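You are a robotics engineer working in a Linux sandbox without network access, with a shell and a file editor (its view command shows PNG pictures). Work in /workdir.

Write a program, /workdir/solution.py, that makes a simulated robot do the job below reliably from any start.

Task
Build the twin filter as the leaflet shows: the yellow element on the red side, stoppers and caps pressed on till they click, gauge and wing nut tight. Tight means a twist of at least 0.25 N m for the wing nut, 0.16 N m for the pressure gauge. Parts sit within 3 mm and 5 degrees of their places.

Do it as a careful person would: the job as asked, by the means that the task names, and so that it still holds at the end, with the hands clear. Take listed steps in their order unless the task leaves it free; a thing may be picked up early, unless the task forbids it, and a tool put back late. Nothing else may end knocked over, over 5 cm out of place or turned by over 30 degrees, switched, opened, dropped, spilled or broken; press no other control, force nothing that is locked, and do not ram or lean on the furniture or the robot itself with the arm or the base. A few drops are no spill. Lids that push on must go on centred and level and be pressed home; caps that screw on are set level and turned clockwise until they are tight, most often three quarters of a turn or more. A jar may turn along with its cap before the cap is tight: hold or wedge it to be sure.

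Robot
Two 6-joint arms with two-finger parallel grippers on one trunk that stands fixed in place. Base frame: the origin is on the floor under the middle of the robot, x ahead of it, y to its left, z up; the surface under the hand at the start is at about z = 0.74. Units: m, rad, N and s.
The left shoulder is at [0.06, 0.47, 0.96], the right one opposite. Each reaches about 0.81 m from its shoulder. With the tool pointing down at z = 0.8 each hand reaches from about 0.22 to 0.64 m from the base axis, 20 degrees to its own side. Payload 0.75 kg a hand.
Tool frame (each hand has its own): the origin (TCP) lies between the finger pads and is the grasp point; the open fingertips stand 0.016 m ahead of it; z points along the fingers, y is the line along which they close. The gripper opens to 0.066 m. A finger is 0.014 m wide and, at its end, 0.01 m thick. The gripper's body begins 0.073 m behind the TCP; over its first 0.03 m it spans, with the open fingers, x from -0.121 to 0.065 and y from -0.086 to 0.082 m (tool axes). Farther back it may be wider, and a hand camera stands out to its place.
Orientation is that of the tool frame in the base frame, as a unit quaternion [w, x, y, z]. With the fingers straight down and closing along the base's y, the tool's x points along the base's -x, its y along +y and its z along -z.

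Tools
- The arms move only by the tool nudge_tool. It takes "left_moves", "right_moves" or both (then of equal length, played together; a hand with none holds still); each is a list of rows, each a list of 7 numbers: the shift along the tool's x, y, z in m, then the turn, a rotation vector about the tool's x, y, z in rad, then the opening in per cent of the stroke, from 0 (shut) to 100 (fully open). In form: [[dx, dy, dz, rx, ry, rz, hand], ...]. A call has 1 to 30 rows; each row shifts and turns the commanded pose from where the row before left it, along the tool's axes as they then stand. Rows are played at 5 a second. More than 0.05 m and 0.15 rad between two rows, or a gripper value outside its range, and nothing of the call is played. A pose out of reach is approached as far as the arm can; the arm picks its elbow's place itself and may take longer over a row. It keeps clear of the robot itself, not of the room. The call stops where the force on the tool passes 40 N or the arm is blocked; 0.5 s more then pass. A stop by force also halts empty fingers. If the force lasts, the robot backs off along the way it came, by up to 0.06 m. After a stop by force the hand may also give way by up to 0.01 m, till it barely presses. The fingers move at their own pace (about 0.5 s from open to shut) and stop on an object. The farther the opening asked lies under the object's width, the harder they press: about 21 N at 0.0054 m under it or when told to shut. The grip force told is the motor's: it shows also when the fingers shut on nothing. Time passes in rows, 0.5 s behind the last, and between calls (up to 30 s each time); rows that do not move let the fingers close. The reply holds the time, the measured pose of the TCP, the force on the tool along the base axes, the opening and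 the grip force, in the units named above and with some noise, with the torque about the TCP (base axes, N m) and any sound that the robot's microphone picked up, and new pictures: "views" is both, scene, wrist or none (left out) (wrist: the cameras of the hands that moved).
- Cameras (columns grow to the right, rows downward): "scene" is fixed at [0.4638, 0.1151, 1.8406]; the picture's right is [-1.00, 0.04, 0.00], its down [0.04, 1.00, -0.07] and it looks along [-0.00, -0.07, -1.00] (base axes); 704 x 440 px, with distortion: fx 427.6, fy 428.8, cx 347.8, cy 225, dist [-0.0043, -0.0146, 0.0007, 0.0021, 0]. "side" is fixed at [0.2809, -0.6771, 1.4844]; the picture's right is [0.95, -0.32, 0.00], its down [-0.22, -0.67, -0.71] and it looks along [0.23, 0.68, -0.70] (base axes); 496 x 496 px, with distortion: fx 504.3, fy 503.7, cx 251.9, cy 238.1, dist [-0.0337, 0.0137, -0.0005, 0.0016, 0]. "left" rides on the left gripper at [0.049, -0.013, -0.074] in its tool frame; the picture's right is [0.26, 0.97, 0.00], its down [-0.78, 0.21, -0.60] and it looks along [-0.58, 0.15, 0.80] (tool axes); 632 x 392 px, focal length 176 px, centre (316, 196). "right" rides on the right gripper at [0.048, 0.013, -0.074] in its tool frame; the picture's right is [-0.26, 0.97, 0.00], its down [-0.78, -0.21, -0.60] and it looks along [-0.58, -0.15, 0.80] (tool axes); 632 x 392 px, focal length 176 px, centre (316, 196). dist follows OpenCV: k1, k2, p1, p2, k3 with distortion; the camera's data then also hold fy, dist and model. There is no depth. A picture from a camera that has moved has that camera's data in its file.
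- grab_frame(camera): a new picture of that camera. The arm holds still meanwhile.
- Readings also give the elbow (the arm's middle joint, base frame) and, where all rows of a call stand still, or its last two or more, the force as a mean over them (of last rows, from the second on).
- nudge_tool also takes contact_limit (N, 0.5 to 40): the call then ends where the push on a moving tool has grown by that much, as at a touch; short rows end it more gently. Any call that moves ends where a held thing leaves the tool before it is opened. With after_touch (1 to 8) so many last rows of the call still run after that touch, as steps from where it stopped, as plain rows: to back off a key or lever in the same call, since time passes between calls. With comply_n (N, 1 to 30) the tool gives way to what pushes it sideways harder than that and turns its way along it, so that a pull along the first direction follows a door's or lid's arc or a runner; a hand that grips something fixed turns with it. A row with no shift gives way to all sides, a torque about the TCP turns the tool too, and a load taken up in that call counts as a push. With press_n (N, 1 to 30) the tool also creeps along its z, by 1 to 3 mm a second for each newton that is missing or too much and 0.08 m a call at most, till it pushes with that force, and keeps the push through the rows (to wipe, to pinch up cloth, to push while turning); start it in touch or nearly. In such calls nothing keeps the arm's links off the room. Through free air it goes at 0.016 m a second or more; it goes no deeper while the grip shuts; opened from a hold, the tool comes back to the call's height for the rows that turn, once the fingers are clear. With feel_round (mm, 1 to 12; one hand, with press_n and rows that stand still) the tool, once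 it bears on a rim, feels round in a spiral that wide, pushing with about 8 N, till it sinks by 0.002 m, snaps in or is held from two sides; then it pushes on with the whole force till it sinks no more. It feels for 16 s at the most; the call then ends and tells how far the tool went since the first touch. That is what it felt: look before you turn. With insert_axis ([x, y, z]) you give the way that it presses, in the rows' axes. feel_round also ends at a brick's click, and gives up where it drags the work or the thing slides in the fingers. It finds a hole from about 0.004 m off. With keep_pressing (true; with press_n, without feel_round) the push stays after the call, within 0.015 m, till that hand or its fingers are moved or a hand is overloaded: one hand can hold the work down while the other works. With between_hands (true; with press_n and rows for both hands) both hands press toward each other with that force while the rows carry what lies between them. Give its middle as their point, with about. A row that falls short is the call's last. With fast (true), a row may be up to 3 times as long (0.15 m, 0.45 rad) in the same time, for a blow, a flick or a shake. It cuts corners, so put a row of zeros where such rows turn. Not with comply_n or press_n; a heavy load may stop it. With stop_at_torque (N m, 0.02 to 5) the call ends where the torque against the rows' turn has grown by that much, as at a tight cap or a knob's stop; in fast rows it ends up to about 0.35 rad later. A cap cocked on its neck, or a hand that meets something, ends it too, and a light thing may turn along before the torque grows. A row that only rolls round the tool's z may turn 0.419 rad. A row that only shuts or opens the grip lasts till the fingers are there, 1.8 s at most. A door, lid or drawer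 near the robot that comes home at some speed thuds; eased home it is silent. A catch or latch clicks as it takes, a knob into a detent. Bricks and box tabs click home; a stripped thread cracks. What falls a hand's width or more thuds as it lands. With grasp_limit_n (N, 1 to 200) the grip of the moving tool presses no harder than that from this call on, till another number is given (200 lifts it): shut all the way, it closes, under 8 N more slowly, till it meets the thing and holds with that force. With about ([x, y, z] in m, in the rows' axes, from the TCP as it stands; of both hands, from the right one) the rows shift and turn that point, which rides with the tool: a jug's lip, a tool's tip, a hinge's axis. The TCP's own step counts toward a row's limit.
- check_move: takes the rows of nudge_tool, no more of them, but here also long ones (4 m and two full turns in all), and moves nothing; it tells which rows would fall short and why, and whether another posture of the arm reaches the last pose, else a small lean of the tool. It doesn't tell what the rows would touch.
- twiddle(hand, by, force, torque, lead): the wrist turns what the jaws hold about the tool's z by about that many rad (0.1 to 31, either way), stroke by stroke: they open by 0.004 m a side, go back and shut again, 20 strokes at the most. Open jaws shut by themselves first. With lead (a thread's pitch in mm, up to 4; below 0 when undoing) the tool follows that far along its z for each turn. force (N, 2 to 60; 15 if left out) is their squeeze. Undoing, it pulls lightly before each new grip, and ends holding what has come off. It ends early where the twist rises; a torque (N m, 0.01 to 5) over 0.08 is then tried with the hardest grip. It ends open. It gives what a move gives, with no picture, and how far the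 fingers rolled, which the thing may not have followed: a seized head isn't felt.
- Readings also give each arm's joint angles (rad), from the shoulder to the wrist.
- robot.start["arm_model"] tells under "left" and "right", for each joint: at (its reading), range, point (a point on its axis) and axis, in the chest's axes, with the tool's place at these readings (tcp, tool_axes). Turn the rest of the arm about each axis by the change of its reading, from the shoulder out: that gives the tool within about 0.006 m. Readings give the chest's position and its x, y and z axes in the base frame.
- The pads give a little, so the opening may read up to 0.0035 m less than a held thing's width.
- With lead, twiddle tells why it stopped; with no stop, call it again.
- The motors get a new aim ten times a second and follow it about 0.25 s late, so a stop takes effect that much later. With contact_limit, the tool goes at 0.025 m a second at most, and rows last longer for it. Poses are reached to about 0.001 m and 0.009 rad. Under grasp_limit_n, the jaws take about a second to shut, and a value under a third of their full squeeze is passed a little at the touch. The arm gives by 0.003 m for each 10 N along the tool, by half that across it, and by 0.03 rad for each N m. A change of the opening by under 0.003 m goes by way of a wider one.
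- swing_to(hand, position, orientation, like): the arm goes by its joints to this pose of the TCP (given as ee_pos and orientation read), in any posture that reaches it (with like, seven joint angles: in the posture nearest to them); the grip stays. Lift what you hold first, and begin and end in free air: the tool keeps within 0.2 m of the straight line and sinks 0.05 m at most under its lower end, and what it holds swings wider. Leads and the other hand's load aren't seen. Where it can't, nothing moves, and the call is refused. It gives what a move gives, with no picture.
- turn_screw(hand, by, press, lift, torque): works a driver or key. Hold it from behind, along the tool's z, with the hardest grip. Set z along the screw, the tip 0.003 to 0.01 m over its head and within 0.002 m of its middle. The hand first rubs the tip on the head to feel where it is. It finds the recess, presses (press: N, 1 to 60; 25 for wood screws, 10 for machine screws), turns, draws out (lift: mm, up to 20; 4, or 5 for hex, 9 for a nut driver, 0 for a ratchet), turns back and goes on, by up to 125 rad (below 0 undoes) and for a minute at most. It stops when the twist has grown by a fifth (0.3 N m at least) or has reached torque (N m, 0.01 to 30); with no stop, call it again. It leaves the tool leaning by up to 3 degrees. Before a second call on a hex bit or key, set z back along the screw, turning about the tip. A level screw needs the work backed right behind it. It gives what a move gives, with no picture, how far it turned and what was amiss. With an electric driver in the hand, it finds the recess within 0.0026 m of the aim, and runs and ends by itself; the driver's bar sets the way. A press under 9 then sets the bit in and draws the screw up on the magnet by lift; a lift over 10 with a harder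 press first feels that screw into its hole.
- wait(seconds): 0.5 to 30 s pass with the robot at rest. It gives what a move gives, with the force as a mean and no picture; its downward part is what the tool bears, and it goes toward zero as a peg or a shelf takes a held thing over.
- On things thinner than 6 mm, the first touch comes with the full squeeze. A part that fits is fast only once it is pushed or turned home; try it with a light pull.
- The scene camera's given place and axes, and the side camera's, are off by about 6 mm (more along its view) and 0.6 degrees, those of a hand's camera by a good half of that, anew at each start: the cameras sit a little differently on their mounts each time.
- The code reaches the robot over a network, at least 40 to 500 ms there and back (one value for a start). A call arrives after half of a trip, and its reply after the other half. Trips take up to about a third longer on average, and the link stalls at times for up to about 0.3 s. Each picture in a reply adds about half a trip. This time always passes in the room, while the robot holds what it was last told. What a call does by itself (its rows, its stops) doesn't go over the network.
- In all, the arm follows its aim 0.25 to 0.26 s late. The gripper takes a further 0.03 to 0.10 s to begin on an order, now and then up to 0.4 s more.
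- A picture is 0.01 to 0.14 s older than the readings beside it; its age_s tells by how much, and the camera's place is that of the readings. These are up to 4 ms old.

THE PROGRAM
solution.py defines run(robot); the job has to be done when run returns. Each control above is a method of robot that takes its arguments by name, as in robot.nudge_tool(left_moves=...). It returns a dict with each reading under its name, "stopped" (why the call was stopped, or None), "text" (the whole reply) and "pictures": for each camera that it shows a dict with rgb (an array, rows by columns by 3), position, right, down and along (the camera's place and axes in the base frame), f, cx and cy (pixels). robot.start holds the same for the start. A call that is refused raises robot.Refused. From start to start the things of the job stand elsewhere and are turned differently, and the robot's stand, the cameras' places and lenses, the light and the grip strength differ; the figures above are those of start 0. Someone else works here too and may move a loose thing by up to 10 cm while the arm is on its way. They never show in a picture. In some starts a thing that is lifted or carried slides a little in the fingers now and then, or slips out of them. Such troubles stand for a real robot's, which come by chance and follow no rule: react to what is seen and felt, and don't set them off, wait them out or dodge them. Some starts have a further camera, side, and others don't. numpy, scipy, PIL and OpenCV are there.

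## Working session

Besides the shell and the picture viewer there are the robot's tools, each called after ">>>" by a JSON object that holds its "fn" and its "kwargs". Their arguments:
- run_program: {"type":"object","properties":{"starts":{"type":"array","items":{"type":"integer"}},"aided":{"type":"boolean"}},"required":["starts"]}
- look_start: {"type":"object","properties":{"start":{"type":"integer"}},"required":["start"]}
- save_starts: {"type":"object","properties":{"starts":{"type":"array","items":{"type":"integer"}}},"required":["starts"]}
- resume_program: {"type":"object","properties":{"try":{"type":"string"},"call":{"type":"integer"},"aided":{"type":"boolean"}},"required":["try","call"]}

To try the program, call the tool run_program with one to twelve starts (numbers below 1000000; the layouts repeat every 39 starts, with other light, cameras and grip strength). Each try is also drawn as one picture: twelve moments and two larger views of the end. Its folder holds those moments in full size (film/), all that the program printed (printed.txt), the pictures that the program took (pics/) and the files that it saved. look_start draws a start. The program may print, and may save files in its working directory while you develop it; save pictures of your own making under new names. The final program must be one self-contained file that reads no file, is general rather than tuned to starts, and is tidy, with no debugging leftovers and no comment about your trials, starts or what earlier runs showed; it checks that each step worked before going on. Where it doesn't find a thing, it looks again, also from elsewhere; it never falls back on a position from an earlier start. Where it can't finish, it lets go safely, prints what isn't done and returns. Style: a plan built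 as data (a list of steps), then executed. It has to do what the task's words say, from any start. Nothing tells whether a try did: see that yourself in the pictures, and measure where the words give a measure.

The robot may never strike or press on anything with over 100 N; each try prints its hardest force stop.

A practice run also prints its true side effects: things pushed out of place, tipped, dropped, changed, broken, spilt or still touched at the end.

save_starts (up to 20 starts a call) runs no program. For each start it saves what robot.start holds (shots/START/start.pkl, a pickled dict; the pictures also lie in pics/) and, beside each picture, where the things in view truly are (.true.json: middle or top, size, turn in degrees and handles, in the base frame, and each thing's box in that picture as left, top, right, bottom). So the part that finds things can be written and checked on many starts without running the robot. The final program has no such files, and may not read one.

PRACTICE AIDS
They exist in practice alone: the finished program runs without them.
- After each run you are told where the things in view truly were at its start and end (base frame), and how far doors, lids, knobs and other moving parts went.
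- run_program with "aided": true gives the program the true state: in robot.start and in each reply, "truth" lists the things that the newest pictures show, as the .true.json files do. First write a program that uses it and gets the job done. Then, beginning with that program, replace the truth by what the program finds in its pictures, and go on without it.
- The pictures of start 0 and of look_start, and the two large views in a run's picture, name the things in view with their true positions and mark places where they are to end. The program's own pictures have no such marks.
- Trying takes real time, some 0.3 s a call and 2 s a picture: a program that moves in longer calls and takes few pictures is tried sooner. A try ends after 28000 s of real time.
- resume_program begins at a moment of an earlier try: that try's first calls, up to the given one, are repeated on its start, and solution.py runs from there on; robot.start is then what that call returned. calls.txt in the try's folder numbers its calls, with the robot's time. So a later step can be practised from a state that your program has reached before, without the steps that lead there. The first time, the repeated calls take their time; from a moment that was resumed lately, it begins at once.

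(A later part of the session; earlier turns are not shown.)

```bash
cd /workdir; cat src/j_handling.py
```

```text
from i_cell import *  #dev


# ---------------------------------------------------------------- handling one part

SNUG, SLIPPED = spread((1.2, 0.6, 1.2), (0.7, 0.8, 0.7)), spread((4, 0.6, 4), (1.2, 10, 1.2))
NOTCH, WRIST_ROLL = 2.5 * DEG, np.eye(6)[5]


def push(tool, held, force):
    """The wrench at the TCP that presses a held part down."""
    return np.r_[-UP * force, np.cross(tool[:3, :3] @ held[:3, 3], -UP * force)]


class Hand:
    """Picks parts up with one arm, puts them down and fits them, watching with the hand's camera."""

    def __init__(self, cell, arm):
        self.cell, self.arm = cell, arm
        self.say = cell.robot.say  #dev

    def reach(self, pose):
        self.cell.go(self.arm, self.arm.solve(pose))

    # ---- picking up

    def choose_grasp(self, part, wanted, stay):
        """The cheapest grasp, given what each grip and lean will cost later, as (grip, tool, part in the tool).

        With stay it is one near the hand; where grasps have missed before, chance has a say.
        """
        cell, arm, pose = self.cell, self.arm, levelled(part.kind, part.pose)
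        space, tools = cell.space(arm), pose @ approach_table(part.kind)
        costs = rate_picks(space, part.kind, pose) + wanted[..., None]
        if stay:
            costs += 2 * np.linalg.norm(tools[..., :3, :3] - arm.pose[:3, :3], axis=(-1, -2))
        else:
            costs += cell.misses_at(part) * cell.rng.uniform(0, 4, costs.shape)
        if not np.isfinite(costs.min()):
            raise Trouble(f"the {part.kind.name} offers no grasp")
        best = np.unravel_index(costs.argmin(), costs.shape)
        grip = part.kind.grips[best[0]]
        raised = UP * max(0, -space.clearance(arm.solve(tools[best])[None], gape(grip))[0])
        self.say('  grasp', best[0], 'lean %.0f az %d cost %.1f raised %.1f' % (LEANS[best[1]] / DEG, best[2], costs[best], raised[2] * 1e3))  #dev
        return grip, shifted(tools[best], raised), inverse(shifted(pose @ grasp_table(part.kind)[best], raised)) @ pose

    def sight(self, part):
        """Fits a loose part in a new picture and checks those near it; gives how far that moved it."""
        cell, shape, before = self.cell, part.kind.shape, part.middle
        picture = cell.look(self.arm)
        views, close = cell.views([picture], shape, part.pose), part.cov + spread((1.2, 1.2, 0.3), (0.2, 0.2, 0.1))
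        wide = close + spread((4, 4, 2), (5, 5, 0.1 if part.kind.round and math.sin(tilt(part.pose)) < 0.3 else 5))
        fit, jumped = track(views, shape, part.pose, close, wide)
        fit = vetted(part.kind, views, fit)
        self.say('  sight %.2f %d sur %.0f' % (fit.score, fit.count, fit.surprise), jumped, tw(offset(part.pose, fit.pose)))  #dev
        if fit.score < 0.35 or fit.surprise > 35:
            cell.give_up(part)
            raise Lost(f"the {part.kind.name} is not where it was")
        part.pose, part.cov = fit.pose, fit.cov + spread(0.4, 0.15)
        part.pose = cell.grounded(part)
        rival = rival_fit(part.kind, views, fit)
        rival and self.say('  rival %.2f %d merits %.1f %.1f tilt %.0f' % (rival.score, rival.count, fit.merit(), rival.merit(), tilt(rival.pose) / DEG))  #dev
        if rival and rival.merit() > 1.15 * fit.merit() + 0.3:
            part.pose, part.cov = rival.pose, rival.cov + spread(1, 0.5)
            raise Trouble(f"the {part.kind.name} lies in another way")
        cell.check(picture, [near for near in cell.loose() if near is not part and norm(near.middle - before) < 0.2])
        return norm(part.middle - before)

    def approach(self, part, wanted):
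        """Brings the open hand just over the part, till two looks agree on where that is."""
        arm = self.arm
        for look in range(5):
            grip, tool, held = self.choose_grasp(part, wanted, stay=look > 0)
            arm.jaws = gape(grip)
            over = part.top - apply(tool, PAD)[2] + 6 * MM
            stands = [shifted(tool, UP * (over + rise * MM)) for rise in ((7,) if look else (40, 28, 16))]
            joints = arm.solve(np.array(stands))
            usable = (arm.room(joints) > 0) & (self.cell.space(arm).clearance(joints, arm.jaws) > 3 * MM)
            self.reach(stands[usable.argmax() if usable.any() else -1])
            if self.sight(part) < 3 * MM and look:
                grip, tool, held = self.choose_grasp(part, wanted, stay=True)
                arm.jaws = gape(grip)
                self.reach(shifted(tool, UP * (over + 3 * MM)))
                arm.settle(shifted(tool, UP * (over + 3 * MM)), 1.5 * MM, PAD, 3)
                return grip, tool, held, over
        raise Lost(f"the {part.kind.name} does not keep still")

    def sink_to(self, tool):
        """Goes down to a pose close by, making up for the joints' friction; the fingertips may touch down early."""
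        arm = self.arm
        for sink, allowed in ((-2, -math.inf), (0, 0.8), (1.5, 0.8), (3, 2), (5, 3), (7, 4)):
            arm.glide(shifted(tool, -UP * sink * MM), free=False)
            short = (arm.pose[2, 3] - tool[2, 3]) / MM
            if short < allowed or (arm.strained and sink >= 0):
                break
        self.say('  at grasp', sink, tw(offset(tool, arm.pose)), 'STRAINED' * arm.strained)  #dev
        if arm.strained or sink >= 3:
            arm.relax(np.zeros(6))
        if short > 4:
            raise Lost(f"the {arm.side} fingers met something")

    def take_hold(self, part, grip, tool, held):
        """Goes to the grasp from close by and shuts the jaws on the part."""
        arm = self.arm
        self.sink_to(tool)
        miss = inverse(arm.pose) @ tool
        try:
            arm.grip(0, grasp_limit_n=200)
            arm.stay(2)
            self.say('  gripped %.1f force %.1f' % (arm.opening * 1e3, arm.reply[arm.side + '_grasp_force']))  #dev
            if not grip.fits(arm.opening):
                raise Lost(f"the jaws did not close on the {part.kind.name}")
        except Trouble:
            arm.grip(max(gape(grip), arm.opening + GAPE))
            raise
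        self.cell.handled.add(part.kind)
        in_plane = offset(frame(PAD), miss @ frame(PAD)) * (1, 0, 1, 0, 1, 0)
        arm.part, arm.held = part, nudged(frame(PAD), in_plane) @ frame(-PAD) @ held
        arm.grasp = arm.held

    def pick(self, part, grip, tool, held, over):
        try:
            self.take_hold(part, grip, tool, held)
        except Lost:
            self.cell.give_up(part)
            raise
        self.arm.lift(over + 15 * MM)
        self.see_held(self.cell.look(self.arm))

    def see_held(self, picture):
        """Fits the held part in the picture, as it may have slid in the fingers."""
        arm, about_pad = self.arm, lever(self.arm.grasp[:3, 3] - PAD)
        close, wide = (turned_cov(arm.pose, about_pad @ cov @ about_pad.T) for cov in (SNUG, SLIPPED))
        fit, slid = track([picture], arm.part.kind.shape, arm.pose @ arm.grasp, close, wide)
        self.say('  held %.2f %d' % (fit.score, fit.count), slid and 'SLID', tw(offset(arm.grasp, inverse(arm.pose) @ fit.pose)), 'op %.1f' % (arm.opening * 1e3))  #dev
        if fit.score < 0.33 or not self.holds():
            raise Lost(f"the {arm.part.kind.name} does not sit in the fingers as it should")
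        arm.held = inverse(arm.pose) @ fit.pose
        if slid:
            arm.grasp = arm.held

    def holds(self):
        """Whether the jaws are shut on their part, not on nothing or on a post that it has slid down."""
        arm = self.arm
        in_the_open = gap_to(self.cell.bodies(), apply(arm.pose, PAD)[None])[0] > 4 * MM
        return any(grip.fits(arm.opening) for grip in arm.part.kind.grips) or (arm.opening > 3 * MM and in_the_open)

    def topple(self, part, tool):
        """Tips a yoke that stands on its edge over with a rising push, to the side where there is more room."""
        cell, arm = self.cell, self.arm
        cell.parts.remove(part)
        ends = [shifted(tool, way * 0.045 * tool[:3, 1]) for way in (-1, 1)]
        lying = [apply(shifted(part.pose, way * 0.02 * tool[:3, 1]), YOKE.shape.points + UP * 3 * MM) for way in (-1, 1)]
        rooms = (cell.space(arm).clearance(arm.solve(np.array(ends)), STROKE).clip(None, 5 * MM)
                 + [gap_to(cell.bodies(), points).clip(None, 5 * MM).mean() / 2 for points in lying])
        self.sink_to(tool)
        push_over = (ends[rooms.argmax()] - tool)[:3, 3]
        for share, rise in ((0.55, 0), (1, 12)):
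            arm.glide(shifted(tool, share * push_over + UP * rise * MM), pitch=5 * MM, free=False)
        arm.lift(0.04)

    def rake(self, part, tool):
        """Pushes a part with the shut fingers, which start at this pose behind it."""
        cell, arm = self.cell, self.arm
        arm.jaws, way = 0.0, unit((part.middle - apply(tool, FINGERTIP)) * (1, 1, 0))
        self.reach(shifted(tool, UP * (part.top - apply(tool, FINGERTIP)[2] + 0.015)))
        cell.parts.remove(part)
        arm.glide(shifted(tool, UP * 6 * MM))
        self.sink_to(tool)
        for share in np.linspace(0.2, 1, 5):
            arm.glide(shifted(tool, share * RAKE * way), pitch=5 * MM, free=False)
            if arm.strained or norm((arm.pose - tool)[:2, 3]) < share * RAKE - 12 * MM:
                break
        arm.glide(shifted(arm.pose, -5 * MM * way), free=False)
        arm.lift(0.04)

    # ---- setting down

    def goal(self, seat, height):
        """The tool pose that holds the part at that height over the seat."""
        now = self.arm.pose @ self.arm.held
        axes = rot(turn_between(now[:3, 2], seat[:3, 2])) @ now[:3, :3]
        if self.arm.part.kind is YOKE:
            axes = max((seat[:3, :3], seat[:3, :3] @ rot_z(math.pi)), key=lambda way: way[:, 0] @ now[:3, 0])
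        return frame(seat[:3, 3] + UP * height, axes) @ inverse(self.arm.held)

    def height(self, seat):
        return (self.arm.pose @ self.arm.held)[2, 3] - seat[2, 3]

    def askew(self):
        return norm(turn_between((self.arm.pose @ self.arm.held)[:3, 2], UP)) > 8 * DEG

    def ease(self, goal, sways):
        """Glides to a pose close by; with sways the hand rolls to and fro meanwhile, so that rubber does not catch."""
        arm = self.arm
        if sways:
            rolls = np.linspace(-1, 1, 9) * 3 * DEG / max(math.sin(tilt(goal)), 0.75)
            gaps = self.cell.space(arm).clearance(arm.solve(goal) + np.outer(rolls, WRIST_ROLL), arm.opening)
            rolls, path = rolls[gaps > min(gaps[4], 2.5 * MM) - 0.5 * MM], arm.line(goal, 0.5 * MM)
            path[:-1] += np.outer(np.resize(rolls[[0, -1]], len(path) - 1), WRIST_ROLL)
            arm.follow(path, free=False)
        else:
            arm.glide(goal, free=False)
        if not self.holds():
            raise Lost(f"the {arm.part.kind.name} has slipped out")

    def lower(self, seat, start, end, sways=False):
        """Lowers the part in small steps till it is held up."""
        for aim in np.r_[np.arange(start, end + MM, -3 * MM), end]:
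            self.ease(self.goal(seat, aim), sways)
            self.log(seat, 'to %.0f' % (aim * 1e3))  #dev
            if self.height(seat) > aim + (2 if self.arm.strained else 3.5 if sways else 5.5) * MM:
                break

    def let_go(self):
        """Eases off and opens the jaws; the part stays where it was held."""
        arm = self.arm
        arm.relax(push(arm.pose, arm.held, 2))
        arm.part.pose, arm.part.cov = arm.pose @ arm.held, spread(2, 1)
        arm.part = None
        arm.grip(arm.opening + 11 * MM)

    def withdraw(self, part):
        self.arm.lift(part.top - apply(self.arm.pose, PAD)[2] + 0.02)

    def placings(self, place):
        """The tool poses that would set the held part down at this place, and their costs."""
        arm = self.arm
        return rate_placings(self.cell.space(arm), arm.part.kind, place, inverse(arm.held), arm.opening, 0.01)

    def put_down(self, place, watch=True):
        """Sets the held part on the table at this place."""
        part, (tools, costs) = self.arm.part, self.placings(place)
        if not np.isfinite(costs.min()):
            raise Trouble(f"the {part.kind.name} cannot be set down there as it is held")
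        self.reach(shifted(tools[costs.argmin()], UP * 0.02))
        if watch:
            self.see_held(self.cell.look(self.arm))
        self.arm.glide(self.goal(place, 10 * MM))
        self.lower(place, 5 * MM, -4 * MM)
        self.let_go()
        part.pose, part.cov = shifted(place, (part.pose - place)[:3, 3] * (1, 1, 0)), spread((3, 3, 0.5), (0.5, 0.5, 2))
        self.withdraw(part)

    # ---- fitting on the base

    def see_seat(self, step):
        """Looks at the held part and at what it goes on; gives the seat's pose."""
        cell, picture = self.cell, self.cell.look(self.arm)
        self.see_held(picture)
        base = cell.see_base(self.arm, picture)
        seat = base @ step.seat
        for below in cell.parts:
            if below.kind is step.onto and below.step and below.step.place[0] == step.place[0]:
                pose, shape = base @ below.on_base, below.kind.shape
                fit = locate(cell.views([picture], shape, pose), shape, pose, spread((1, 1, 0.7), (0.8, 0.8, 0.1)), tries=400)
                self.say('  onto %.2f %d' % (fit.score, fit.count), tw(offset(seat, fit.pose @ inverse(pose) @ seat)))  #dev
                if fit.score > 0.35:
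                    seat = fit.pose @ inverse(pose) @ seat
        return seat

    def bring(self, step):
        """Carries the held part to just over its seat."""
        arm, space = self.arm, self.cell.space(self.arm)
        for slack in (2 * MM, 5 * MM):
            tools, costs = rate_fittings(space, step, self.cell.base, inverse(arm.held), arm.opening, slack)
            if np.isfinite(costs.min()):
                return self.reach(shifted(tools[costs.argmin()], UP * (step.mouths[0] + 12) * MM))
        raise Trouble(f"the {step.kind.name} cannot be fitted as it is held")

    def line_up(self, step, height, aside):
        """Centres the part at that height over its seat, shifted aside; gives that shifted seat."""
        for look in range(7):
            seat = shifted(self.see_seat(step), aside)
            miss = offset(self.arm.pose @ self.arm.held, self.goal(seat, height) @ self.arm.held)
            self.log(seat, 'hover')  #dev
            sideways = norm(miss[:2]) + 0.5 * step.kind.shape.reach * abs(miss[5])
            if (look and sideways < (0.5 + 0.1 * look) * MM and abs(miss[2]) < 3 * MM) or look == 6 or self.askew():
                return seat
            self.arm.glide(self.goal(seat, height + 2 * MM * (sideways > 2 * MM)))

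    def pass_mouth(self, step, mouth, later):
        """Takes the part through a mouth, down to the later one; where it catches, lifts it and tries again.

        Gives the seat's pose, or None if the part does not pass or has turned in the fingers.
        """
        floor, sways = max(later + 6, mouth - 20) if later else step.rest, step.sways and not later
        for attempt in range(6):
            aside = rot_z(2.4 * attempt)[:, 0] * 0.5 * MM * math.sqrt(max(0, attempt - 1))
            seat = self.line_up(step, (mouth + 4) * MM, aside)
            if self.askew():
                break
            self.lower(seat, mouth * MM, (floor if later else floor - 4) * MM, sways)
            back = self.goal(seat, (mouth + 5) * MM)
            if sways:
                self.see_held(self.cell.look(self.arm))
                self.log(seat, 'seen')  #dev
            if self.height(seat) < min(floor + 4, (floor + mouth) / 2) * MM and not self.askew():
                return seat
            self.say('  STUCK')  #dev
            self.ease(back, sways)
        return None

    def insert(self, step):
        """Brings the part down to where it rests by itself; gives the seat's pose."""
        for _ in range(2):
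            self.bring(step)
            self.arm.heard.clear()
            for mouth, later in zip(step.mouths, step.mouths[1:] + (0,)):
                seat = self.pass_mouth(step, mouth, later)
                if seat is None:
                    break
            else:
                return seat
            self.say('  DRAW OUT')  #dev
            self.arm.lift((step.mouths[0] + 12) * MM - self.height(self.cell.base @ step.seat))
        raise Trouble(f"the {step.kind.name} does not go on")

    def clicked(self):
        """Whether the last sound of a catch was that of its taking hold."""
        sounds = [sound for sound in self.arm.heard if any(word in sound for word in ("snap", "click", "pop"))]
        return bool(sounds) and "pop" not in sounds[-1]

    def press(self, seat):
        """Presses harder and harder till the part clicks."""
        arm, tool = self.arm, self.goal(seat, self.height(seat))
        for force in range(6, 25, 3):
            arm.follow([arm.solve(tool)], wrench=push(tool, arm.held, force))
            self.log(seat, 'F %d' % force)  #dev
            if self.clicked():
                return
        raise Trouble(f"the {arm.part.kind.name} does not click")

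    def leave_on(self, step, seat, height=0.0):
        """Lets go of the part as one that is on the base."""
        part = self.arm.part
        yaw = heading((inverse(seat) @ self.arm.pose @ self.arm.held)[:3, 0])
        part.step, part.on_base = step, step.seat @ frame(UP * height, rot_z(yaw))
        self.let_go()
        self.cell.move_base(self.cell.base)

    def inspect(self, part):
        """Looks whether a part that was let go sits in its place; if not, it counts as loose again."""
        cell, shape, picture = self.cell, part.kind.shape, self.cell.look(self.arm)
        pose, yaw = cell.see_base(self.arm, picture) @ part.on_base, 0.1 if part.kind.round else 3
        fit, off = track(cell.views([picture], shape, pose), shape, pose, spread(1, (1, 1, yaw)), spread((3, 3, 6), (9, 9, yaw)))
        miss = inverse(pose) @ fit.pose
        self.say('  inspect %.2f %d' % (fit.score, fit.count), off, tw(offset(pose, fit.pose)))  #dev
        askew = tilt(miss) > (12 if part.kind is RING else 7) * DEG
        if fit.score < 0.3 or askew or norm(apply(miss, shape.middle) - shape.middle) > 4.5 * MM:
            part.step, part.done, part.pose, part.cov = None, False, fit.pose, fit.cov + spread(1, 1)
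            raise Lost(f"the {part.kind.name} does not sit in its place")

    # ---- screwing

    def arc(self, step, seat):
        """Joint waypoints, a notch apart, that turn the held part clockwise as far as the arm is free to."""
        arm, turnings = self.arm, frames(np.zeros(3), turns(2, -np.arange(1, 73) * NOTCH))
        path = arm.solve(seat @ turnings @ inverse(seat) @ self.goal(seat, self.height(seat)))
        gaps, rooms = self.cell.space(arm).clearance(path, arm.opening), arm.room(path)
        smooth = np.abs(np.diff(path, axis=0, prepend=path[:1])).max(1) < 0.15
        free = smooth & (gaps > min(step.berth * MM, gaps[0]) - MM) & (rooms > min(0.06, rooms[0]) - 0.01)
        return path[np.cumprod(free).astype(bool)]

    def stroke(self, step, seat, twist):
        """Turns the held part as far as it can or till it takes that twist; gives the angle and whether it did.

        The joints' friction shows in the twist that is read, the more the more the tool leans. Where
        the jaws slip off their grip, the stroke ends too.
        """
        arm, path, high = self.arm, self.arc(step, seat), self.height(seat) > 2.5 * MM
        friction, width, done, hard = 0.08 + 0.25 * math.sin(tilt(arm.pose)), arm.opening, 0, 0
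        while hard < 2 and done < len(path):
            notches = 1 if hard else 2 if done and arm.part.twist > 0.6 * twist else 12 if high else 4
            arm.follow(path[done:done + notches][::-2][::-1], wrench=push(arm.pose, arm.held, 4))
            done = min(done + notches, len(path))
            self.log(seat, 'turn %d tq %.2f' % (round(done * NOTCH / DEG), arm.twist))  #dev
            if arm.opening < width - 4 * MM:
                break
            arm.part.twist = arm.twist - friction
            hard = hard + 1 if arm.part.twist > twist else 0
        return done * NOTCH, hard == 2

    def regrasps(self, part):
        """The grasps on a part on the base that allow a stroke: (cost, grip, tool in the part's frame, run)."""
        arm, space, found = self.arm, self.cell.space(self.arm, [part], alone=True), []
        for grip, table in zip(part.kind.grips, grasp_table(part.kind)):
            tools = frames(np.zeros(3), turns(2, AZIMUTHS)) @ table[:, :1]
            costs = grip.cost + rate_stands(space, part.pose @ tools, gape(grip), (2 * MM,), part.step.berth)
            runs = stroke_runs(arm, part.pose @ tools, costs)
            costs = np.where(runs > 0, costs - 1.9 * runs + 0.7 * np.abs(tools[..., 2, 2] - arm.pose[2, 2]), np.inf)
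            costs[:, (np.abs(np.sin(AZIMUTHS)) > 0.1) & (not part.kind.round)] = np.inf
            best = np.unravel_index(costs.argmin(), costs.shape)
            found.append((costs[best], grip, tools[best], runs[best]))
        return found

    def regrasp(self, part, grip, tool):
        """Takes hold of a part on the base anew; gives its seat, or None if it turns out to point another way."""
        cell, arm, shape = self.cell, self.arm, part.kind.shape
        arm.jaws = gape(grip) if part.kind.round else STROKE
        arm.stay(2)
        cell.go(arm, arm.solve(shifted(part.pose @ tool, UP * 2 * MM)), close=3 * MM)
        picture = cell.look(arm)
        base = cell.see_base(arm, picture)
        pose, doubt = base @ part.on_base, spread((0.5, 0.5, 1.5), (0.3, 0.3, 0.1 if part.kind.round else 8))
        views, yaws = cell.views([picture], shape, pose), [0] if part.kind.round else np.arange(-4, 4) * math.pi / 8
        fit = max((locate(views, shape, pose @ frame(axes=rot_z(yaw)), doubt, 2, 500) for yaw in yaws), key=Fit.merit)
        self.say('  part %.2f' % fit.score, tw(offset(pose, fit.pose)), 'h %.1f' % ((inverse(base @ part.step.seat) @ fit.pose)[2, 3] * 1e3))  #dev
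        if fit.score < 0.3:
            cell.parts.remove(part)
            raise Lost(f"the {part.kind.name} has left its place")
        change = offset(pose, fit.pose) * (0, 0, 1, 0, 0, 1)
        part.on_base = nudged(part.on_base, change)
        cell.move_base(cell.base)
        if abs(change[5]) > 15 * DEG:
            return None
        self.take_hold(part, grip, base @ part.on_base @ tool, inverse(tool))
        return base @ part.step.seat
```

```bash
cd /workdir; cat src/k_planning.py src/l_job.py
```

```text
from j_handling import *  #dev


# ---------------------------------------------------------------- choosing the next move

DETOUR, DEAD_END = 5.0, 40.0


@dataclass
class Move:
    """Take a part with one arm, by the grasps wanted; then fit it or, given a place, set it down there.

    Given a tool pose behind the part instead, push it along.
    """
    cost: float
    arm: Arm = None
    part: Part = None
    wanted: np.ndarray = None
    place: np.ndarray = None
    behind: np.ndarray = None


def cheapest(moves):
    return min([Move(np.inf), *moves], key=lambda move: move.cost)


class Planner:
    """Finds the next move towards a step: fit the part, or first shift it or what is in its way."""

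    def __init__(self, cell):
        self.cell = cell

    def picks(self, arm, kind, pose, skip=()):
        """What each grip and lean costs on a part that rests at this pose; one that another lies on has none."""
        space = self.cell.space(arm, skip, [(kind.shape, pose)], alone=True)
        others = [(part.kind.shape, part.pose) for part in self.cell.loose() if part not in skip]
        pinned = gap_to(others, apply(pose, kind.shape.points) + UP * 6 * MM).min() < -3 * MM
        return rate_picks(space, kind, levelled(kind, pose)).min(-1) + (np.inf if pinned else 0.0)

    def fittings(self, arm, step, skip):
        """What each grip and lean costs when the part is fitted."""
        space = self.cell.space(arm, skip, alone=True)
        return np.array([rate_fittings(space, step, self.cell.base, tools[:, 0], grip.width * MM)[1].min(-1)
                         for grip, tools in zip(step.kind.grips, grasp_table(step.kind))])

    def free_places(self, part, slant, arms, shunned=None, skip=()):
        """Poses at which the part could rest on the table, each with a cost for lack of room.

        Roomy ones that are near to all these arms tend to come first.
        """
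        cell, shape, bodies = self.cell, part.kind.shape, self.cell.bodies([part, *skip])
        inland = cell.inland()
        room = np.minimum(inland, gap_to(bodies, SPOTS + UP * 4 * MM))
        far = np.max([np.linalg.norm(SPOTS - arm.linkage.shoulder, axis=2) for arm in arms], 0)
        ranks = (far - 0.6).clip(0) / 0.04 + 3 * np.exp(-room / 0.05) + cell.rng.uniform(0, 1.5, room.shape)
        usable = (room > 0.02) & (np.abs(SPOTS[..., :2] - (0.42, 0)) < (0.22, 0.56)).all(2)
        if shunned is not None:
            usable &= np.linalg.norm(SPOTS[..., :2] - shunned[:2], axis=2) > 0.17
        spots = SPOTS[usable][np.argsort(ranks[usable])]
        while len(spots):
            spot, spots = spots[0], spots[np.linalg.norm(spots - spots[0], axis=1) > 0.012]
            place = shifted(resting(part.kind, slant * DEG, cell.rng.uniform(0, 2 * math.pi)), spot)
            points = apply(place, shape.points[::5])
            gap = min(gap_to(bodies, points).min(), value_at(inland, points).min() - 5 * MM)
            if gap > 7 * MM:
                yield place, 3 * math.exp(-gap / 0.04) + 4 * math.exp(-gap / 0.008)

    def relay(self, step, part, tries, shunned=None, skip=(), suits=None):
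        """Setting the part down, as upright as can be, at a place that suits and from where it is easier to fit."""
        arms, kind, skip = self.cell.arms, part.kind, [part, *skip]
        picks = [self.picks(arm, kind, part.pose, skip) for arm in arms]
        if not np.isfinite(picks).any():
            return Move(np.inf)
        fittings, best = [self.fittings(arm, step, skip) for arm in arms], Move(np.inf)
        nearer = arms[np.min(picks, (1, 2)).argmin()]
        steepest = tilt(levelled(kind, part.pose)) / DEG + 35
        for slant in [rest for rest in kind.rests if rest == 0 or 30 < rest < steepest]:
            pairs = zip(*(self.free_places(part, slant, near, shunned, skip) for near in (arms, [nearer])))
            for index, (place, crowding) in enumerate(chain.from_iterable(pairs)):
                if index == tries or (index >= 16 and best.cost < DEAD_END):
                    break
                there = [self.picks(arm, kind, place, skip) for arm in arms]
                later = crowding + min(np.add(there, fittings).min(), DEAD_END)
                move = cheapest(Move((pick + wanted).min() + later, arm, part, wanted, place)
                                for arm, pick, wanted in zip(arms, picks, there))
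                if move.cost < best.cost and (suits is None or suits(place)):
                    best = move
            if np.isfinite(best.cost):
                break
        return best

    def aside(self, part, point, others=(), is_clear=None):
        """Shifting a part away from the point, to where is_clear holds once the others are gone too."""
        def suits(place):
            home, part.pose = part.pose, place
            clear = is_clear is None or is_clear(others)
            part.pose = home
            return clear

        return self.relay(next(step for step in reversed(PLAN) if step.kind is part.kind), part, 40, point, suits=suits)

    def make_room(self, point, own, is_clear):
        """Shifting one of the fewest parts near the point, own aside, without which is_clear holds."""
        near = [part for part in self.cell.loose() if part is not own and part.kind in KINDS]
        near.sort(key=lambda part: norm(part.middle - point))
        for size in (1, 2, 3):
            for group in filter(is_clear, combinations(near[:9 - size], size)):
                for part in group:
                    move = self.aside(part, point, [other for other in group if other is not part], is_clear)
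                    if np.isfinite(move.cost):
                        return move
        return Move(np.inf)

    def next_move(self, step):
        arms, seat = self.cell.arms, (self.cell.base @ step.seat)[:3, 3]
        parts = [part for part in self.cell.loose() if part.kind.name == step.kind.name]
        parts = [part for part in parts if norm((part.middle - seat)[:2]) < 0.045] or parts
        if not parts:
            return self.uncovering(step.kind)
        if parts[0].kind is EDGEWISE_YOKE:
            picks = {arm: self.picks(arm, EDGEWISE_YOKE, parts[0].pose, parts) for arm in arms}
            best = cheapest(Move(costs.min(), arm, parts[0], np.zeros_like(costs)) for arm, costs in picks.items())
            return self.or_else(best if np.isfinite(best.cost) else self.freeing(parts[0]), parts)
        moves = [Move(0.0, arm, part, self.fittings(arm, step, [part])) for part in parts for arm in arms]
        if not any(np.isfinite(move.wanted).any() for move in moves):
            move = self.make_room(seat, None, lambda skip: np.isfinite([self.fittings(arm, step, skip) for arm in arms]).any())
            return self.or_else(move, [min(self.cell.loose(), key=lambda part: norm(part.middle - seat))])
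        for move in moves:
            move.cost = (self.picks(move.arm, step.kind, move.part.pose, [move.part]) + move.wanted).min()
        best = cheapest(moves)
        if best.cost > min(move.wanted.min() for move in moves) + DETOUR + 3:
            detour = cheapest(self.relay(step, part, 20 if np.isfinite(best.cost) else 80) for part in parts)
            best = detour if detour.cost + DETOUR < best.cost else best
        for part in parts:
            if best.cost > DEAD_END:
                clearing = self.opening_relay(step, part) if self.within_reach(part) else self.freeing(part)
                best = clearing if np.isfinite(clearing.cost) else best
        return self.or_else(best, parts)

    def or_else(self, move, parts):
        """The move if there is one; else these parts are looked for anew and, if found the same, one is pushed."""
        if np.isfinite(move.cost):
            return move
        unsure = [part for part in parts if not self.cell.misses_at(part)]
        for part in unsure:
            self.cell.give_up(part)
        if not unsure:
            move = cheapest(self.raking(arm, part) for part in parts for arm in self.cell.arms)
        if not np.isfinite(move.cost):
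            raise Lost(f"no hand can get at the {parts[0].kind.name}")
        return move

    def raking(self, arm, part):
        """Pushing a part towards where there is more room, and where this arm reaches well."""
        cell, points, best = self.cell, apply(part.pose, part.kind.shape.points), Move(np.inf)
        others, inland, low = cell.bodies([part]), cell.inland(), points[:, 2].min()
        with_it, without = cell.space(arm, alone=True), cell.space(arm, [part], alone=True)
        axes = pointing(AZIMUTHS, np.radians([0, 20, 40, 60])[:, None])
        for way in turns(2, AZIMUTHS)[:, :, 0]:
            path = points + np.linspace(0.2, 0.8, 4)[:, None, None] * RAKE * way
            gaps = gap_to(others, path + UP * 3 * MM).min(1)
            if gaps.min() < min(0, gap_to(others, points).min()) - MM or value_at(inland, path[-1]).min() < 0.02:
                continue
            tip = part.middle + way * (((points - part.middle) @ way).min() - 13 * MM)
            tip[2] = low + np.clip(0.3 * (part.top - low), 2 * MM, 10 * MM)
            tools = frames(tip - axes @ FINGERTIP, axes)
            costs = rate_stands(with_it, tools, 0.0, (5 * MM, 0.02, part.top - tip[2] + 0.015))
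            for share in (0.3, 0.65, 1):
                costs += rate_stands(without, frame(share * RAKE * way) @ tools, 0.0, (5 * MM,)) / 3
            ahead = gap_to(others, path[-1] * (1, 1, 0) + UP * (TABLE + 5 * MM)).min()
            cost = costs.min() + 4 * math.exp(-ahead / 0.03) + 40 * abs(norm(path[-1].mean(0) - arm.linkage.shoulder) - 0.47)
            best = cheapest([best, Move(cost, arm, part, behind=tools[np.unravel_index(costs.argmin(), costs.shape)])])
        return best

    def within_reach(self, part, skip=()):
        return any(np.isfinite(self.picks(arm, part.kind, part.pose, (part, *skip))).any() for arm in self.cell.arms)

    def freeing(self, part):
        """Shifting what keeps both hands from a part."""
        return self.make_room(part.middle, part, lambda skip: self.within_reach(part, skip))

    def opening_relay(self, step, part):
        """Shifting what is in the way of the relay that would be best on a clear table."""
        ideal, arms = self.relay(step, part, 40, skip=self.cell.loose()), self.cell.arms

        def is_clear(skip):
            there = {arm: self.picks(arm, part.kind, ideal.place, (part, *skip)) for arm in arms}
            return (np.isfinite(there[ideal.arm] + self.picks(ideal.arm, part.kind, part.pose, (part, *skip))).any()
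                    and any(np.isfinite(there[arm] + self.fittings(arm, step, (part, *skip))).any() for arm in arms))

        return self.make_room(ideal.place[:3, 3], part, is_clear) if ideal.cost < DEAD_END else Move(np.inf)

    def uncovering(self, kind):
        """Shifting the yoke where it lies aslant, as a part that is not in sight may be under it."""
        for part in self.cell.loose():
            if part.kind is YOKE and tilt(levelled(YOKE, part.pose)) > 3 * DEG:
                return self.or_else(self.aside(part, part.middle), [part])
        raise Lost(f"no {kind.name} is in sight")
from k_planning import *  #dev


# ---------------------------------------------------------------- the job

MOST_MOVES, MOST_TURNS = 14, 9


class Job:
    """Works through the plan; after any trouble it clears the hands, looks again and plans anew."""

    def __init__(self, robot):
        self.cell = Cell(robot)
        self.hands = {arm: Hand(self.cell, arm) for arm in self.cell.arms}
        self.planner = Planner(self.cell)

    def part_of(self, step):
        return next((part for part in self.cell.parts if part.step is step), None)

    def left_to_do(self):
        return [step for step in PLAN if not (self.part_of(step) and self.part_of(step).done)]

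    def take_again(self, part, hand):
        """Takes hold of a part on the base, with this hand unless the other does better; gives hand, grip and seat."""
        biting = part.twist > 0.6 * part.step.twist
        for _ in range(3):
            options = [(cost + 3 * (each is not hand) - 10 * (biting and grip.firm and run > 40 * DEG), each, grip, tool)
                       for each in self.hands.values() for cost, grip, tool, run in each.regrasps(part)]
            cost, chosen, grip, tool = min(options, key=lambda option: option[0])
            self.cell.robot.say('  next', chosen.arm.side, grip.width, 'cost %.1f lean %.0f' % (cost, 180 - tilt(tool) / DEG))  #dev
            if not np.isfinite(cost):
                break
            if hand and hand is not chosen:
                hand.withdraw(part)
                self.cell.park(hand.arm)
            hand, seat = chosen, chosen.regrasp(part, grip, tool)
            if seat is not None:
                return hand, grip, seat
        raise Trouble(f"no hand can take hold of the {part.kind.name}")

    def screw(self, part, hand=None):
        """Turns a part that sits on its thread, stroke by stroke, till fresh grips find it tight at once."""
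        step, turned, turned_low, stops, height = part.step, 0.0, 0.0, 0, math.inf
        while stops < (2 if height < 1.5 * MM else 3):
            if turned > MOST_TURNS * 2 * math.pi:
                part.step = None if height > 2 * MM else step
                raise Lost(f"the {part.kind.name} does not get tight")
            hand, grip, seat = self.take_again(part, hand)
            height = hand.height(seat)
            reserve = (1.6 if turned_low < 3 * math.pi else 1.2) if grip.firm else (1.2 if stops else 0.8)
            angle, hard = hand.stroke(step, seat, reserve * step.twist)
            hand.leave_on(step, seat, height)
            turned, turned_low = turned + max(angle, 30 * DEG), turned_low + angle * (height < MM)
            stops = hard * (stops + 1 if angle < 70 * DEG else 1)
        part.done = height < 3.5 * MM
        hand.withdraw(part)

    def press(self, part, step, hand, seat):
        """Presses the held part till it clicks and lets go; it is done unless it is heard to come off again."""
        hand.press(seat)
        part.done = True
        hand.leave_on(step, seat)
        hand.withdraw(part)
        part.done = hand.clicked()

    def fit(self, hand, step):
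        """Puts the held part on the base in the way that the step asks for."""
        part = hand.arm.part
        seat = hand.insert(step)
        if step.way == "screw":
            part.step, part.on_base = step, shifted(step.seat, UP * step.rest * MM)
            hand.stroke(step, seat, 1.2 * step.twist)
            hand.leave_on(step, seat, step.rest * MM)
            self.screw(part, hand)
        elif step.way == "press":
            self.press(part, step, hand, seat)
        else:
            part.done = True
            hand.leave_on(step, seat)
            hand.withdraw(part)
            hand.inspect(part)

    def finish(self, part):
        """Goes on with a part that sits on its place but is not yet tight or home."""
        if part.step.way == "screw":
            return self.screw(part)
        hand, _, seat = self.take_again(part, None)
        hand.arm.heard.clear()
        self.press(part, part.step, hand, seat)

    def work_on(self, step):
        """Makes one move towards the step."""
        if self.part_of(step):
            return self.finish(self.part_of(step))
        move = self.planner.next_move(step)
        self.cell.robot.move(step, move)  #dev
        hand, part = self.hands[move.arm], move.part
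        if move.behind is not None:
            hand.rake(part, move.behind)
            raise Lost(f"the {part.kind.name} had to be pushed into the open")
        grip, tool, held, over = hand.approach(part, move.wanted)
        if part.kind is EDGEWISE_YOKE:
            hand.topple(part, tool)
            raise Lost("the yoke had to be pushed over")
        if step.way == "lay" and self.cell.adopt(part, step):
            return
        hand.pick(part, grip, tool, held, over)
        if move.place is None:
            self.fit(hand, step)
        else:
            hand.put_down(move.place)

    def empty(self, hand):
        """Frees the hand of its part: on its seat, on the open table, or as one that has been lost."""
        arm, part = hand.arm, hand.arm.part
        arm.stay(2)
        if part.step:
            hand.let_go()
        elif not hand.holds():
            hand.let_go()
            step = self.left_to_do()[0]
            seat = self.cell.base @ shifted(step.seat, UP * step.rest * MM)
            if norm((part.pose - seat)[:2, 3]) < 0.015:
                part.pose = frame(seat[:3, 3], rot_z(heading(part.pose[:3, 0])))
            else:
                self.cell.parts.remove(part)
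        else:
            arm.lift(0.04)
            for slant in part.kind.rests:
                places = [entry for entry, _ in zip(self.planner.free_places(part, slant, [arm]), range(40))]
                costs = [hand.placings(place)[1].min() + crowding for place, crowding in places]
                if np.isfinite(costs).any():
                    return hand.put_down(places[np.argmin(costs)][0], watch=False)
            raise Trouble(f"there is no place for the {part.kind.name}")

    def stand_back(self):
        """Empties both hands and parks the arms, with some tries."""
        for hand in self.hands.values():
            for attempt in range(4):
                try:
                    if hand.arm.part:
                        self.empty(hand)
                    if attempt or self.cell.space(hand.arm).clearance(hand.arm.joints[None], hand.arm.opening) < 0.01:
                        hand.arm.lift(0.04)
                    self.cell.park(hand.arm)
                    break
                except Trouble as trouble:
                    print(f"Standing back: {trouble}.")
                    self.cell.robot.say('TROUBLE back', trouble)  #dev

    def run(self):
        cell, moves, lost = self.cell, dict.fromkeys(PLAN, 0), True
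        cell.survey()
        cell.robot.surveyed()  #dev
        while self.left_to_do() and moves[self.left_to_do()[0]] < MOST_MOVES:
            moves[self.left_to_do()[0]] += 1
            try:
                if lost:
                    cell.take_stock()
                else:
                    cell.glance()
                lost, step = False, self.left_to_do()[0]
                self.work_on(step)
                cell.misses.clear()
                cell.robot.done(step)  #dev
            except Trouble as trouble:
                print(f"Trying again: {trouble}.")
                cell.robot.say('TROUBLE', trouble)  #dev
                lost = lost or isinstance(trouble, Lost)
            self.stand_back()


def run(robot):
    job = Job(robot)
    job.cell.robot.job(job)  #dev
    try:
        job.run()
    except Trouble as trouble:
        print(f"Giving up: {trouble}.")
        job.stand_back()
    for step in job.left_to_do():
        print(f"Not done: {step.name}.")
    if not job.left_to_do():
        print("The twin filter is built.")
```

```bash
cd /workdir; cat dev/rig3.py; cat dev/lg.sh; cat dev/stub.py; ls runs | tail -12; ls runs/$(ls runs | tail -1) | head; df -h . | tail -1
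```

```text
"""development rig for the whole job: logging proxy, truth comparison, resume"""
import sys; sys.path[:0]=['/workdir/dev','/workdir/src']
import os
os.environ.setdefault('OPENBLAS_NUM_THREADS','1')
import builtins,pickle,time,traceback
import numpy as np
builtins.tw=lambda x:np.r_[x[:3]*1e3,x[3:]*180/np.pi].round(1)
import l_job
from l_job import *
np.set_printoptions(precision=1,suppress=True,linewidth=200)
ALL=KINDS+(EDGEWISE_YOKE,)
K={k.name:k for k in KINDS}
def truth_pose(t): return frame([t['centre'][0],t['centre'][1],t['foot_top_z'][0]],rot_z(t['yaw']*DEG))
def unpack(p): return {**p,'rgb':cv2.imdecode(p['png'],1)[:,:,::-1].copy()}
def entries(run):
    import glob
    for name in sorted(glob.glob(f'/workdir/runs/{run}/log*.pkl')):
      with open(name,'rb') as f:
        while True:
            try: yield pickle.load(f)
            except (EOFError,pickle.UnpicklingError): break
def snapshot(cell):
    ix=lambda p:next((i for i,q in enumerate(cell.parts) if q is p),None)
    return dict(early=getattr(cell.earlier,'n',None),base=cell.base,parts=[(ALL.index(p.kind),p.pose,p.cov,p.step and PLAN.index(p.step),p.on_base,p.done,p.doubted) for p in cell.parts],
      **{a.side:dict(read=a.read,off=a.offsets,mount=a.mount,root=a.linkage.root,cmd=a.command,sense=a.sense,op=a.opening,jaws=a.jaws,held=a.held,grasp=a.grasp,part=a.part and ix(a.part),play=(a.play.terms.copy(),a.play.cov.astype(np.float32))) for a in cell.arms})
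def statics(cell):
    c=cell.calibration
    return dict(fix=[((LEAFLET,*BOARDS).index(s),T) for s,T in cell.fixtures],scene=cell.scene,table=cell.table,cal=(c.first,c.values,c.cov,[(cell.arms.index(v[0]),*v[1:]) for v in c.views]))
EARLY={}
def restore(cell,run,n):
    """the cell as it was when call n of that run had returned; gives that entry"""
    for e in entries(run):
        if e['n']==n: break
    cell.handled=set(KINDS) if e['n']>70 else set()
    for x in entries(run):
        if x['n']==(e['ctx'].get('early') or EARLY.get(run,-1)): cell.earlier=Picture(unpack(x['reply']['pictures']['scene']))
        if x['n']>=n: break
    x=e['ctx'];S=pickle.load(open(f'/workdir/runs/{run}/state.pkl','rb'))
    cell.fixtures=[((LEAFLET,*BOARDS)[i],T) for i,T in S['fix']];cell.base=x['base'];cell.scene=S['scene'];cell.table=S['table']
    c=cell.calibration=Calibration(cell.arms,S['cal'][0]);c.values,c.cov=S['cal'][1:3];c.views=[(cell.arms[v[0]],*v[1:]) for v in S['cal'][3]]
    cell.parts=[Part(ALL[k],P,cov,None if s is None else PLAN[s],*r) for k,P,cov,s,*r in x['parts']]
    for a in cell.arms:
        d=x[a.side];a.offsets,a.mount,a.linkage,a.command,a.sense,a.jaws,a.held,a.grasp=d['off'],d['mount'],Linkage(d['root']),d['cmd'],d['sense'],d['jaws'],d['held'],d['grasp']
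        a.part=None if d['part'] is None else cell.parts[d['part']];a.play.terms,a.play.cov=d['play'][0],d['play'][1].astype(float)
        a.read,a.opening=d['read'],d['op']
        if a.side+'_opening' in e['reply']: a.take(e['reply'])
    return e
class Quiet:
    """stands in for the robot offline"""
    def __init__(s,start): s.start=start
    def __getattr__(s,k): return print if k=='say' else (lambda *a,**k:None)
def offline(run,n):
    job=Job(Quiet(next(entries(run))['reply']));e=restore(job.cell,run,n);return job,e
def picture_of(cell,e):
    (c,p),=e['reply']['pictures'].items();pic=Picture(unpack(p))
    if c in SIDES:
        a=cell.arms[SIDES.index(c)];a.take(e['reply']);pic.pose=a.pose@a.mount;pic.screens=[(finger_shape(round(a.opening*500)),a.pose)]
    else: pic.pose=cell.scene
    return pic
class Proxy:
    def __init__(s,robot,first=0):
        s._r=robot;s.start=robot.start;s.Refused=robot.Refused;s.n=first;s.f=open('log.pkl','wb');s.t=open('log.txt','w');s.cell=None;s.label='';s.now=robot.start.get('t',0)
        s.truth=[];s.tb=None;s._truth(robot.start);s._dump('start',{},robot.start);s.cpu=time.process_time()
    def _truth(s,r):
        if r.get('truth'):
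            s.truth=r['truth'];s.tb=next((t for t in s.truth if t['name']=='filter base'),s.tb)
    def _dump(s,name,k,r):
        r=dict(r)
        if 'pictures' in r: r['pictures']={c:{**{a:b for a,b in p.items() if a!='rgb'},'png':cv2.imencode('.png',np.ascontiguousarray(p['rgb'][:,:,::-1]))[1]} for c,p in r['pictures'].items()}
        pickle.dump(dict(n=s.n,call=name,args=k,reply=r,tag=s.label,ctx=snapshot(s.cell) if s.cell else {}),s.f);s.f.flush()
        if s.f.tell()>33e6: s.f=open('log%05d.pkl'%s.n,'wb')
    troubles=0;most=14
    def say(s,*a):
        print(f'[{s.n} {s.now:.0f}s]',*a,file=s.t,flush=True)
        s.troubles+=str(a[0]).startswith('TROUBLE')
        if s.troubles==s.most: s.troubles+=1;raise RuntimeError('too many troubles')
    def job(s,job): s.cell=job.cell
    def tag(s,name): s.label=name
    def near_truth(s,part):
        """the true part of that name nearest to this one: miss in mm (cell frame), tilt"""
        if not s.truth: return ''
        shift=s.cell.base[:3,3]-truth_pose(s.tb)[:3,3];c=apply(part.pose,UP*part.kind.height*MM/2)
        d=[((np.array(t['centre'])+shift-c)*1e3,t) for t in s.truth if t['name']==part.kind.name]
        if not d: return 'true: not in view'
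        m,t=min(d,key=lambda x:norm(x[0]));return f"true-est {m.round(0)} tilt {t['tilt']:.0f}"+(' WRONG' if norm(m)>10 else '')
    def found(s,merit,part,take,least):
        if take or merit>0.6 and least<.6: s.say('  found' if take else '  skip',part.kind.name,'%.2f'%merit,(part.middle*1e3).round(),'tilt %.0f'%(tilt(part.pose)/DEG),s.near_truth(part))
    def gone(s,part,fit):
        if fit.score<.4 and fit.count>.3*len(part.kind.shape.points): s.say('  weak',part.kind.name,'%.2f %d/%d'%(fit.score,fit.count,len(part.kind.shape.points)),part.step and 'fitted',s.near_truth(part))
    def stock(s):
        s.label='';s.say('STOCK missing',[k.name for k in s.cell.missing()]);s.surveyed()
    def surveyed(s): pickle.dump(statics(s.cell),open('state.pkl','wb'))
    def move(s,step,m): s.say('MOVE',step.name,'|',m.arm and m.arm.side,m.part and m.part.kind.name,'cost %.1f'%m.cost,'' if m.place is None else ('to',(m.place[:2,3]*1e3).round()),'cpu %.0f'%(time.process_time()-s.cpu))
    def on_base(s,kind,place):
        if not s.truth: return ''
        B=truth_pose(s.tb);c=[(apply(inverse(B),t['centre'])*1e3-np.array(place)-(0,0,kind.height/2),t) for t in s.truth if t['name']==kind.name]
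        if not c: return 'not in view'
        d,t=min(c,key=lambda x:norm(x[0]));return f"true {d.round(1)} tilt {t['tilt']:.0f}"
    def done(s,step): s.say('DONE',step.name,s.on_base(step.kind,step.place),s.tb and (s.tb['centre'][:2],s.tb['yaw']))
    def __getattr__(s,name):
        fn=getattr(s._r,name)
        def call(**k):
            r=fn(**k);s.n+=1;s.now=r.get('t',s.now);s._truth(r);s._dump(name,k,r)
            ex=[l for l in r['text'].split('\n') if not l.startswith(('left_','right_','chest','t:','stops so far','truth')) and 'joints allow' not in l and name!='grab_frame']
            if ex: s.say('TEXT',[e[:200] for e in ex])
            return r
        return call
def hand_log(hand,seat,what):
    a=hand.arm;now=a.pose@a.held;r=hand.cell.robot;extra=''
    if what=='hover':
        st=[st for st in PLAN if st.kind is a.part.kind];st=min(st,key=lambda st:norm((hand.cell.base@st.seat-seat)[:3,3]));extra=r.on_base(st.kind,st.place)
    hand.say('   ',what,((inverse(seat)@now)[:3,3]*1e3).round(1),'tilt %.1f'%(norm(turn_between(now[:3,2],seat[:3,2]))/DEG),'F',np.round(a.reply[a.side+'_contact_force']),'op %.1f'%(a.opening*1e3),extra)
Hand.log=hand_log
_look_down=Cell.look_down
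def look_down(cell):
    p=_look_down(cell);p.n=cell.robot.n;return p
Cell.look_down=look_down
def serial(fn):
    import fcntl,ctypes,gc
    def call(*a,**k):
        with open('/tmp/rig3.lock%d'%(os.getpid()%2),'w') as f:
            try: return fn(*a,**k)
            finally: gc.collect();ctypes.CDLL(None).malloc_trim(0)
    return call
def main(robot,resume=None):
    Cell.sort_out=serial(Cell.sort_out)
    P=Proxy(robot,resume[1] if resume else 0)
    if resume:
        def survey(cell): restore(cell,*resume)
        Cell.survey=survey
    try: l_job.run(P)
    except BaseException:
        P.say('CRASH',traceback.format_exc());raise
    import resource;P.say('END cpu %.0f rss %.0f'%(time.process_time()-P.cpu,resource.getrusage(0).ru_maxrss/1e3))
def harness(seed,chance=.36,most=7):
    """drops parts on purpose and leaves out most of the screwing, to practise the recovery"""
    rng=np.random.default_rng(seed);state=dict(plan=None,count=0);pick,follow=Hand.pick,Arm.follow
    def new_pick(hand,part,*a):
        state['plan']=None
        if state['count']<most and rng.random()<chance: state['plan']='lift' if rng.random()<.3 else 'go'
        pick(hand,part,*a)
    def new_follow(arm,path,*a,**k):
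        if arm.part and not arm.part.step and sys._getframe(1).f_code.co_name==state['plan']:
            how=state['plan'];state['plan']=None;state['count']+=1
            follow(arm,path[:rng.integers(1,len(path)+1)])
            arm.robot.say('DROP',how,arm.part.kind.name,((arm.pose@arm.held)[:3,3]*1e3).round())
            arm.jaws=min(STROKE,arm.opening+.005);arm.stay(3);arm.jaws=0.;arm.stay(4)
            raise Lost('dropped on purpose')
        follow(arm,path,*a,**k)
    def screw(job,part,hand=None):
        part.done=True
        if hand: hand.withdraw(part)
    Hand.pick,Arm.follow,Job.screw,Proxy.most=new_pick,new_follow,screw,22
lg () 
{ 
    awk -v a=$2 -v b=$3 '{n=substr($1,2)+0} n>=a&&n<=b' runs/$1/log.txt | sed 's/^\[\([0-9]*\) [0-9]*s\] */\1 /; s/  */ /g; s/F \[[^]]*\] //' | cut -c1-110
}
import sys; sys.path[:0]=['/workdir/dev','/workdir/src']
import rig3
def run(robot): rig3.main(robot)
018_start53
018_start78
019_start15
019_start17
019_start19
019_start20
019_start21
019_start22
019_start23
019_start25
019_start26
019_start28
calls.txt
film
film.png
log.pkl
log.txt
log00255.pkl
log00536.pkl
log00828.pkl
log01012.pkl
pics
/dev/vda        252G  6.2G   75G   8% /
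```

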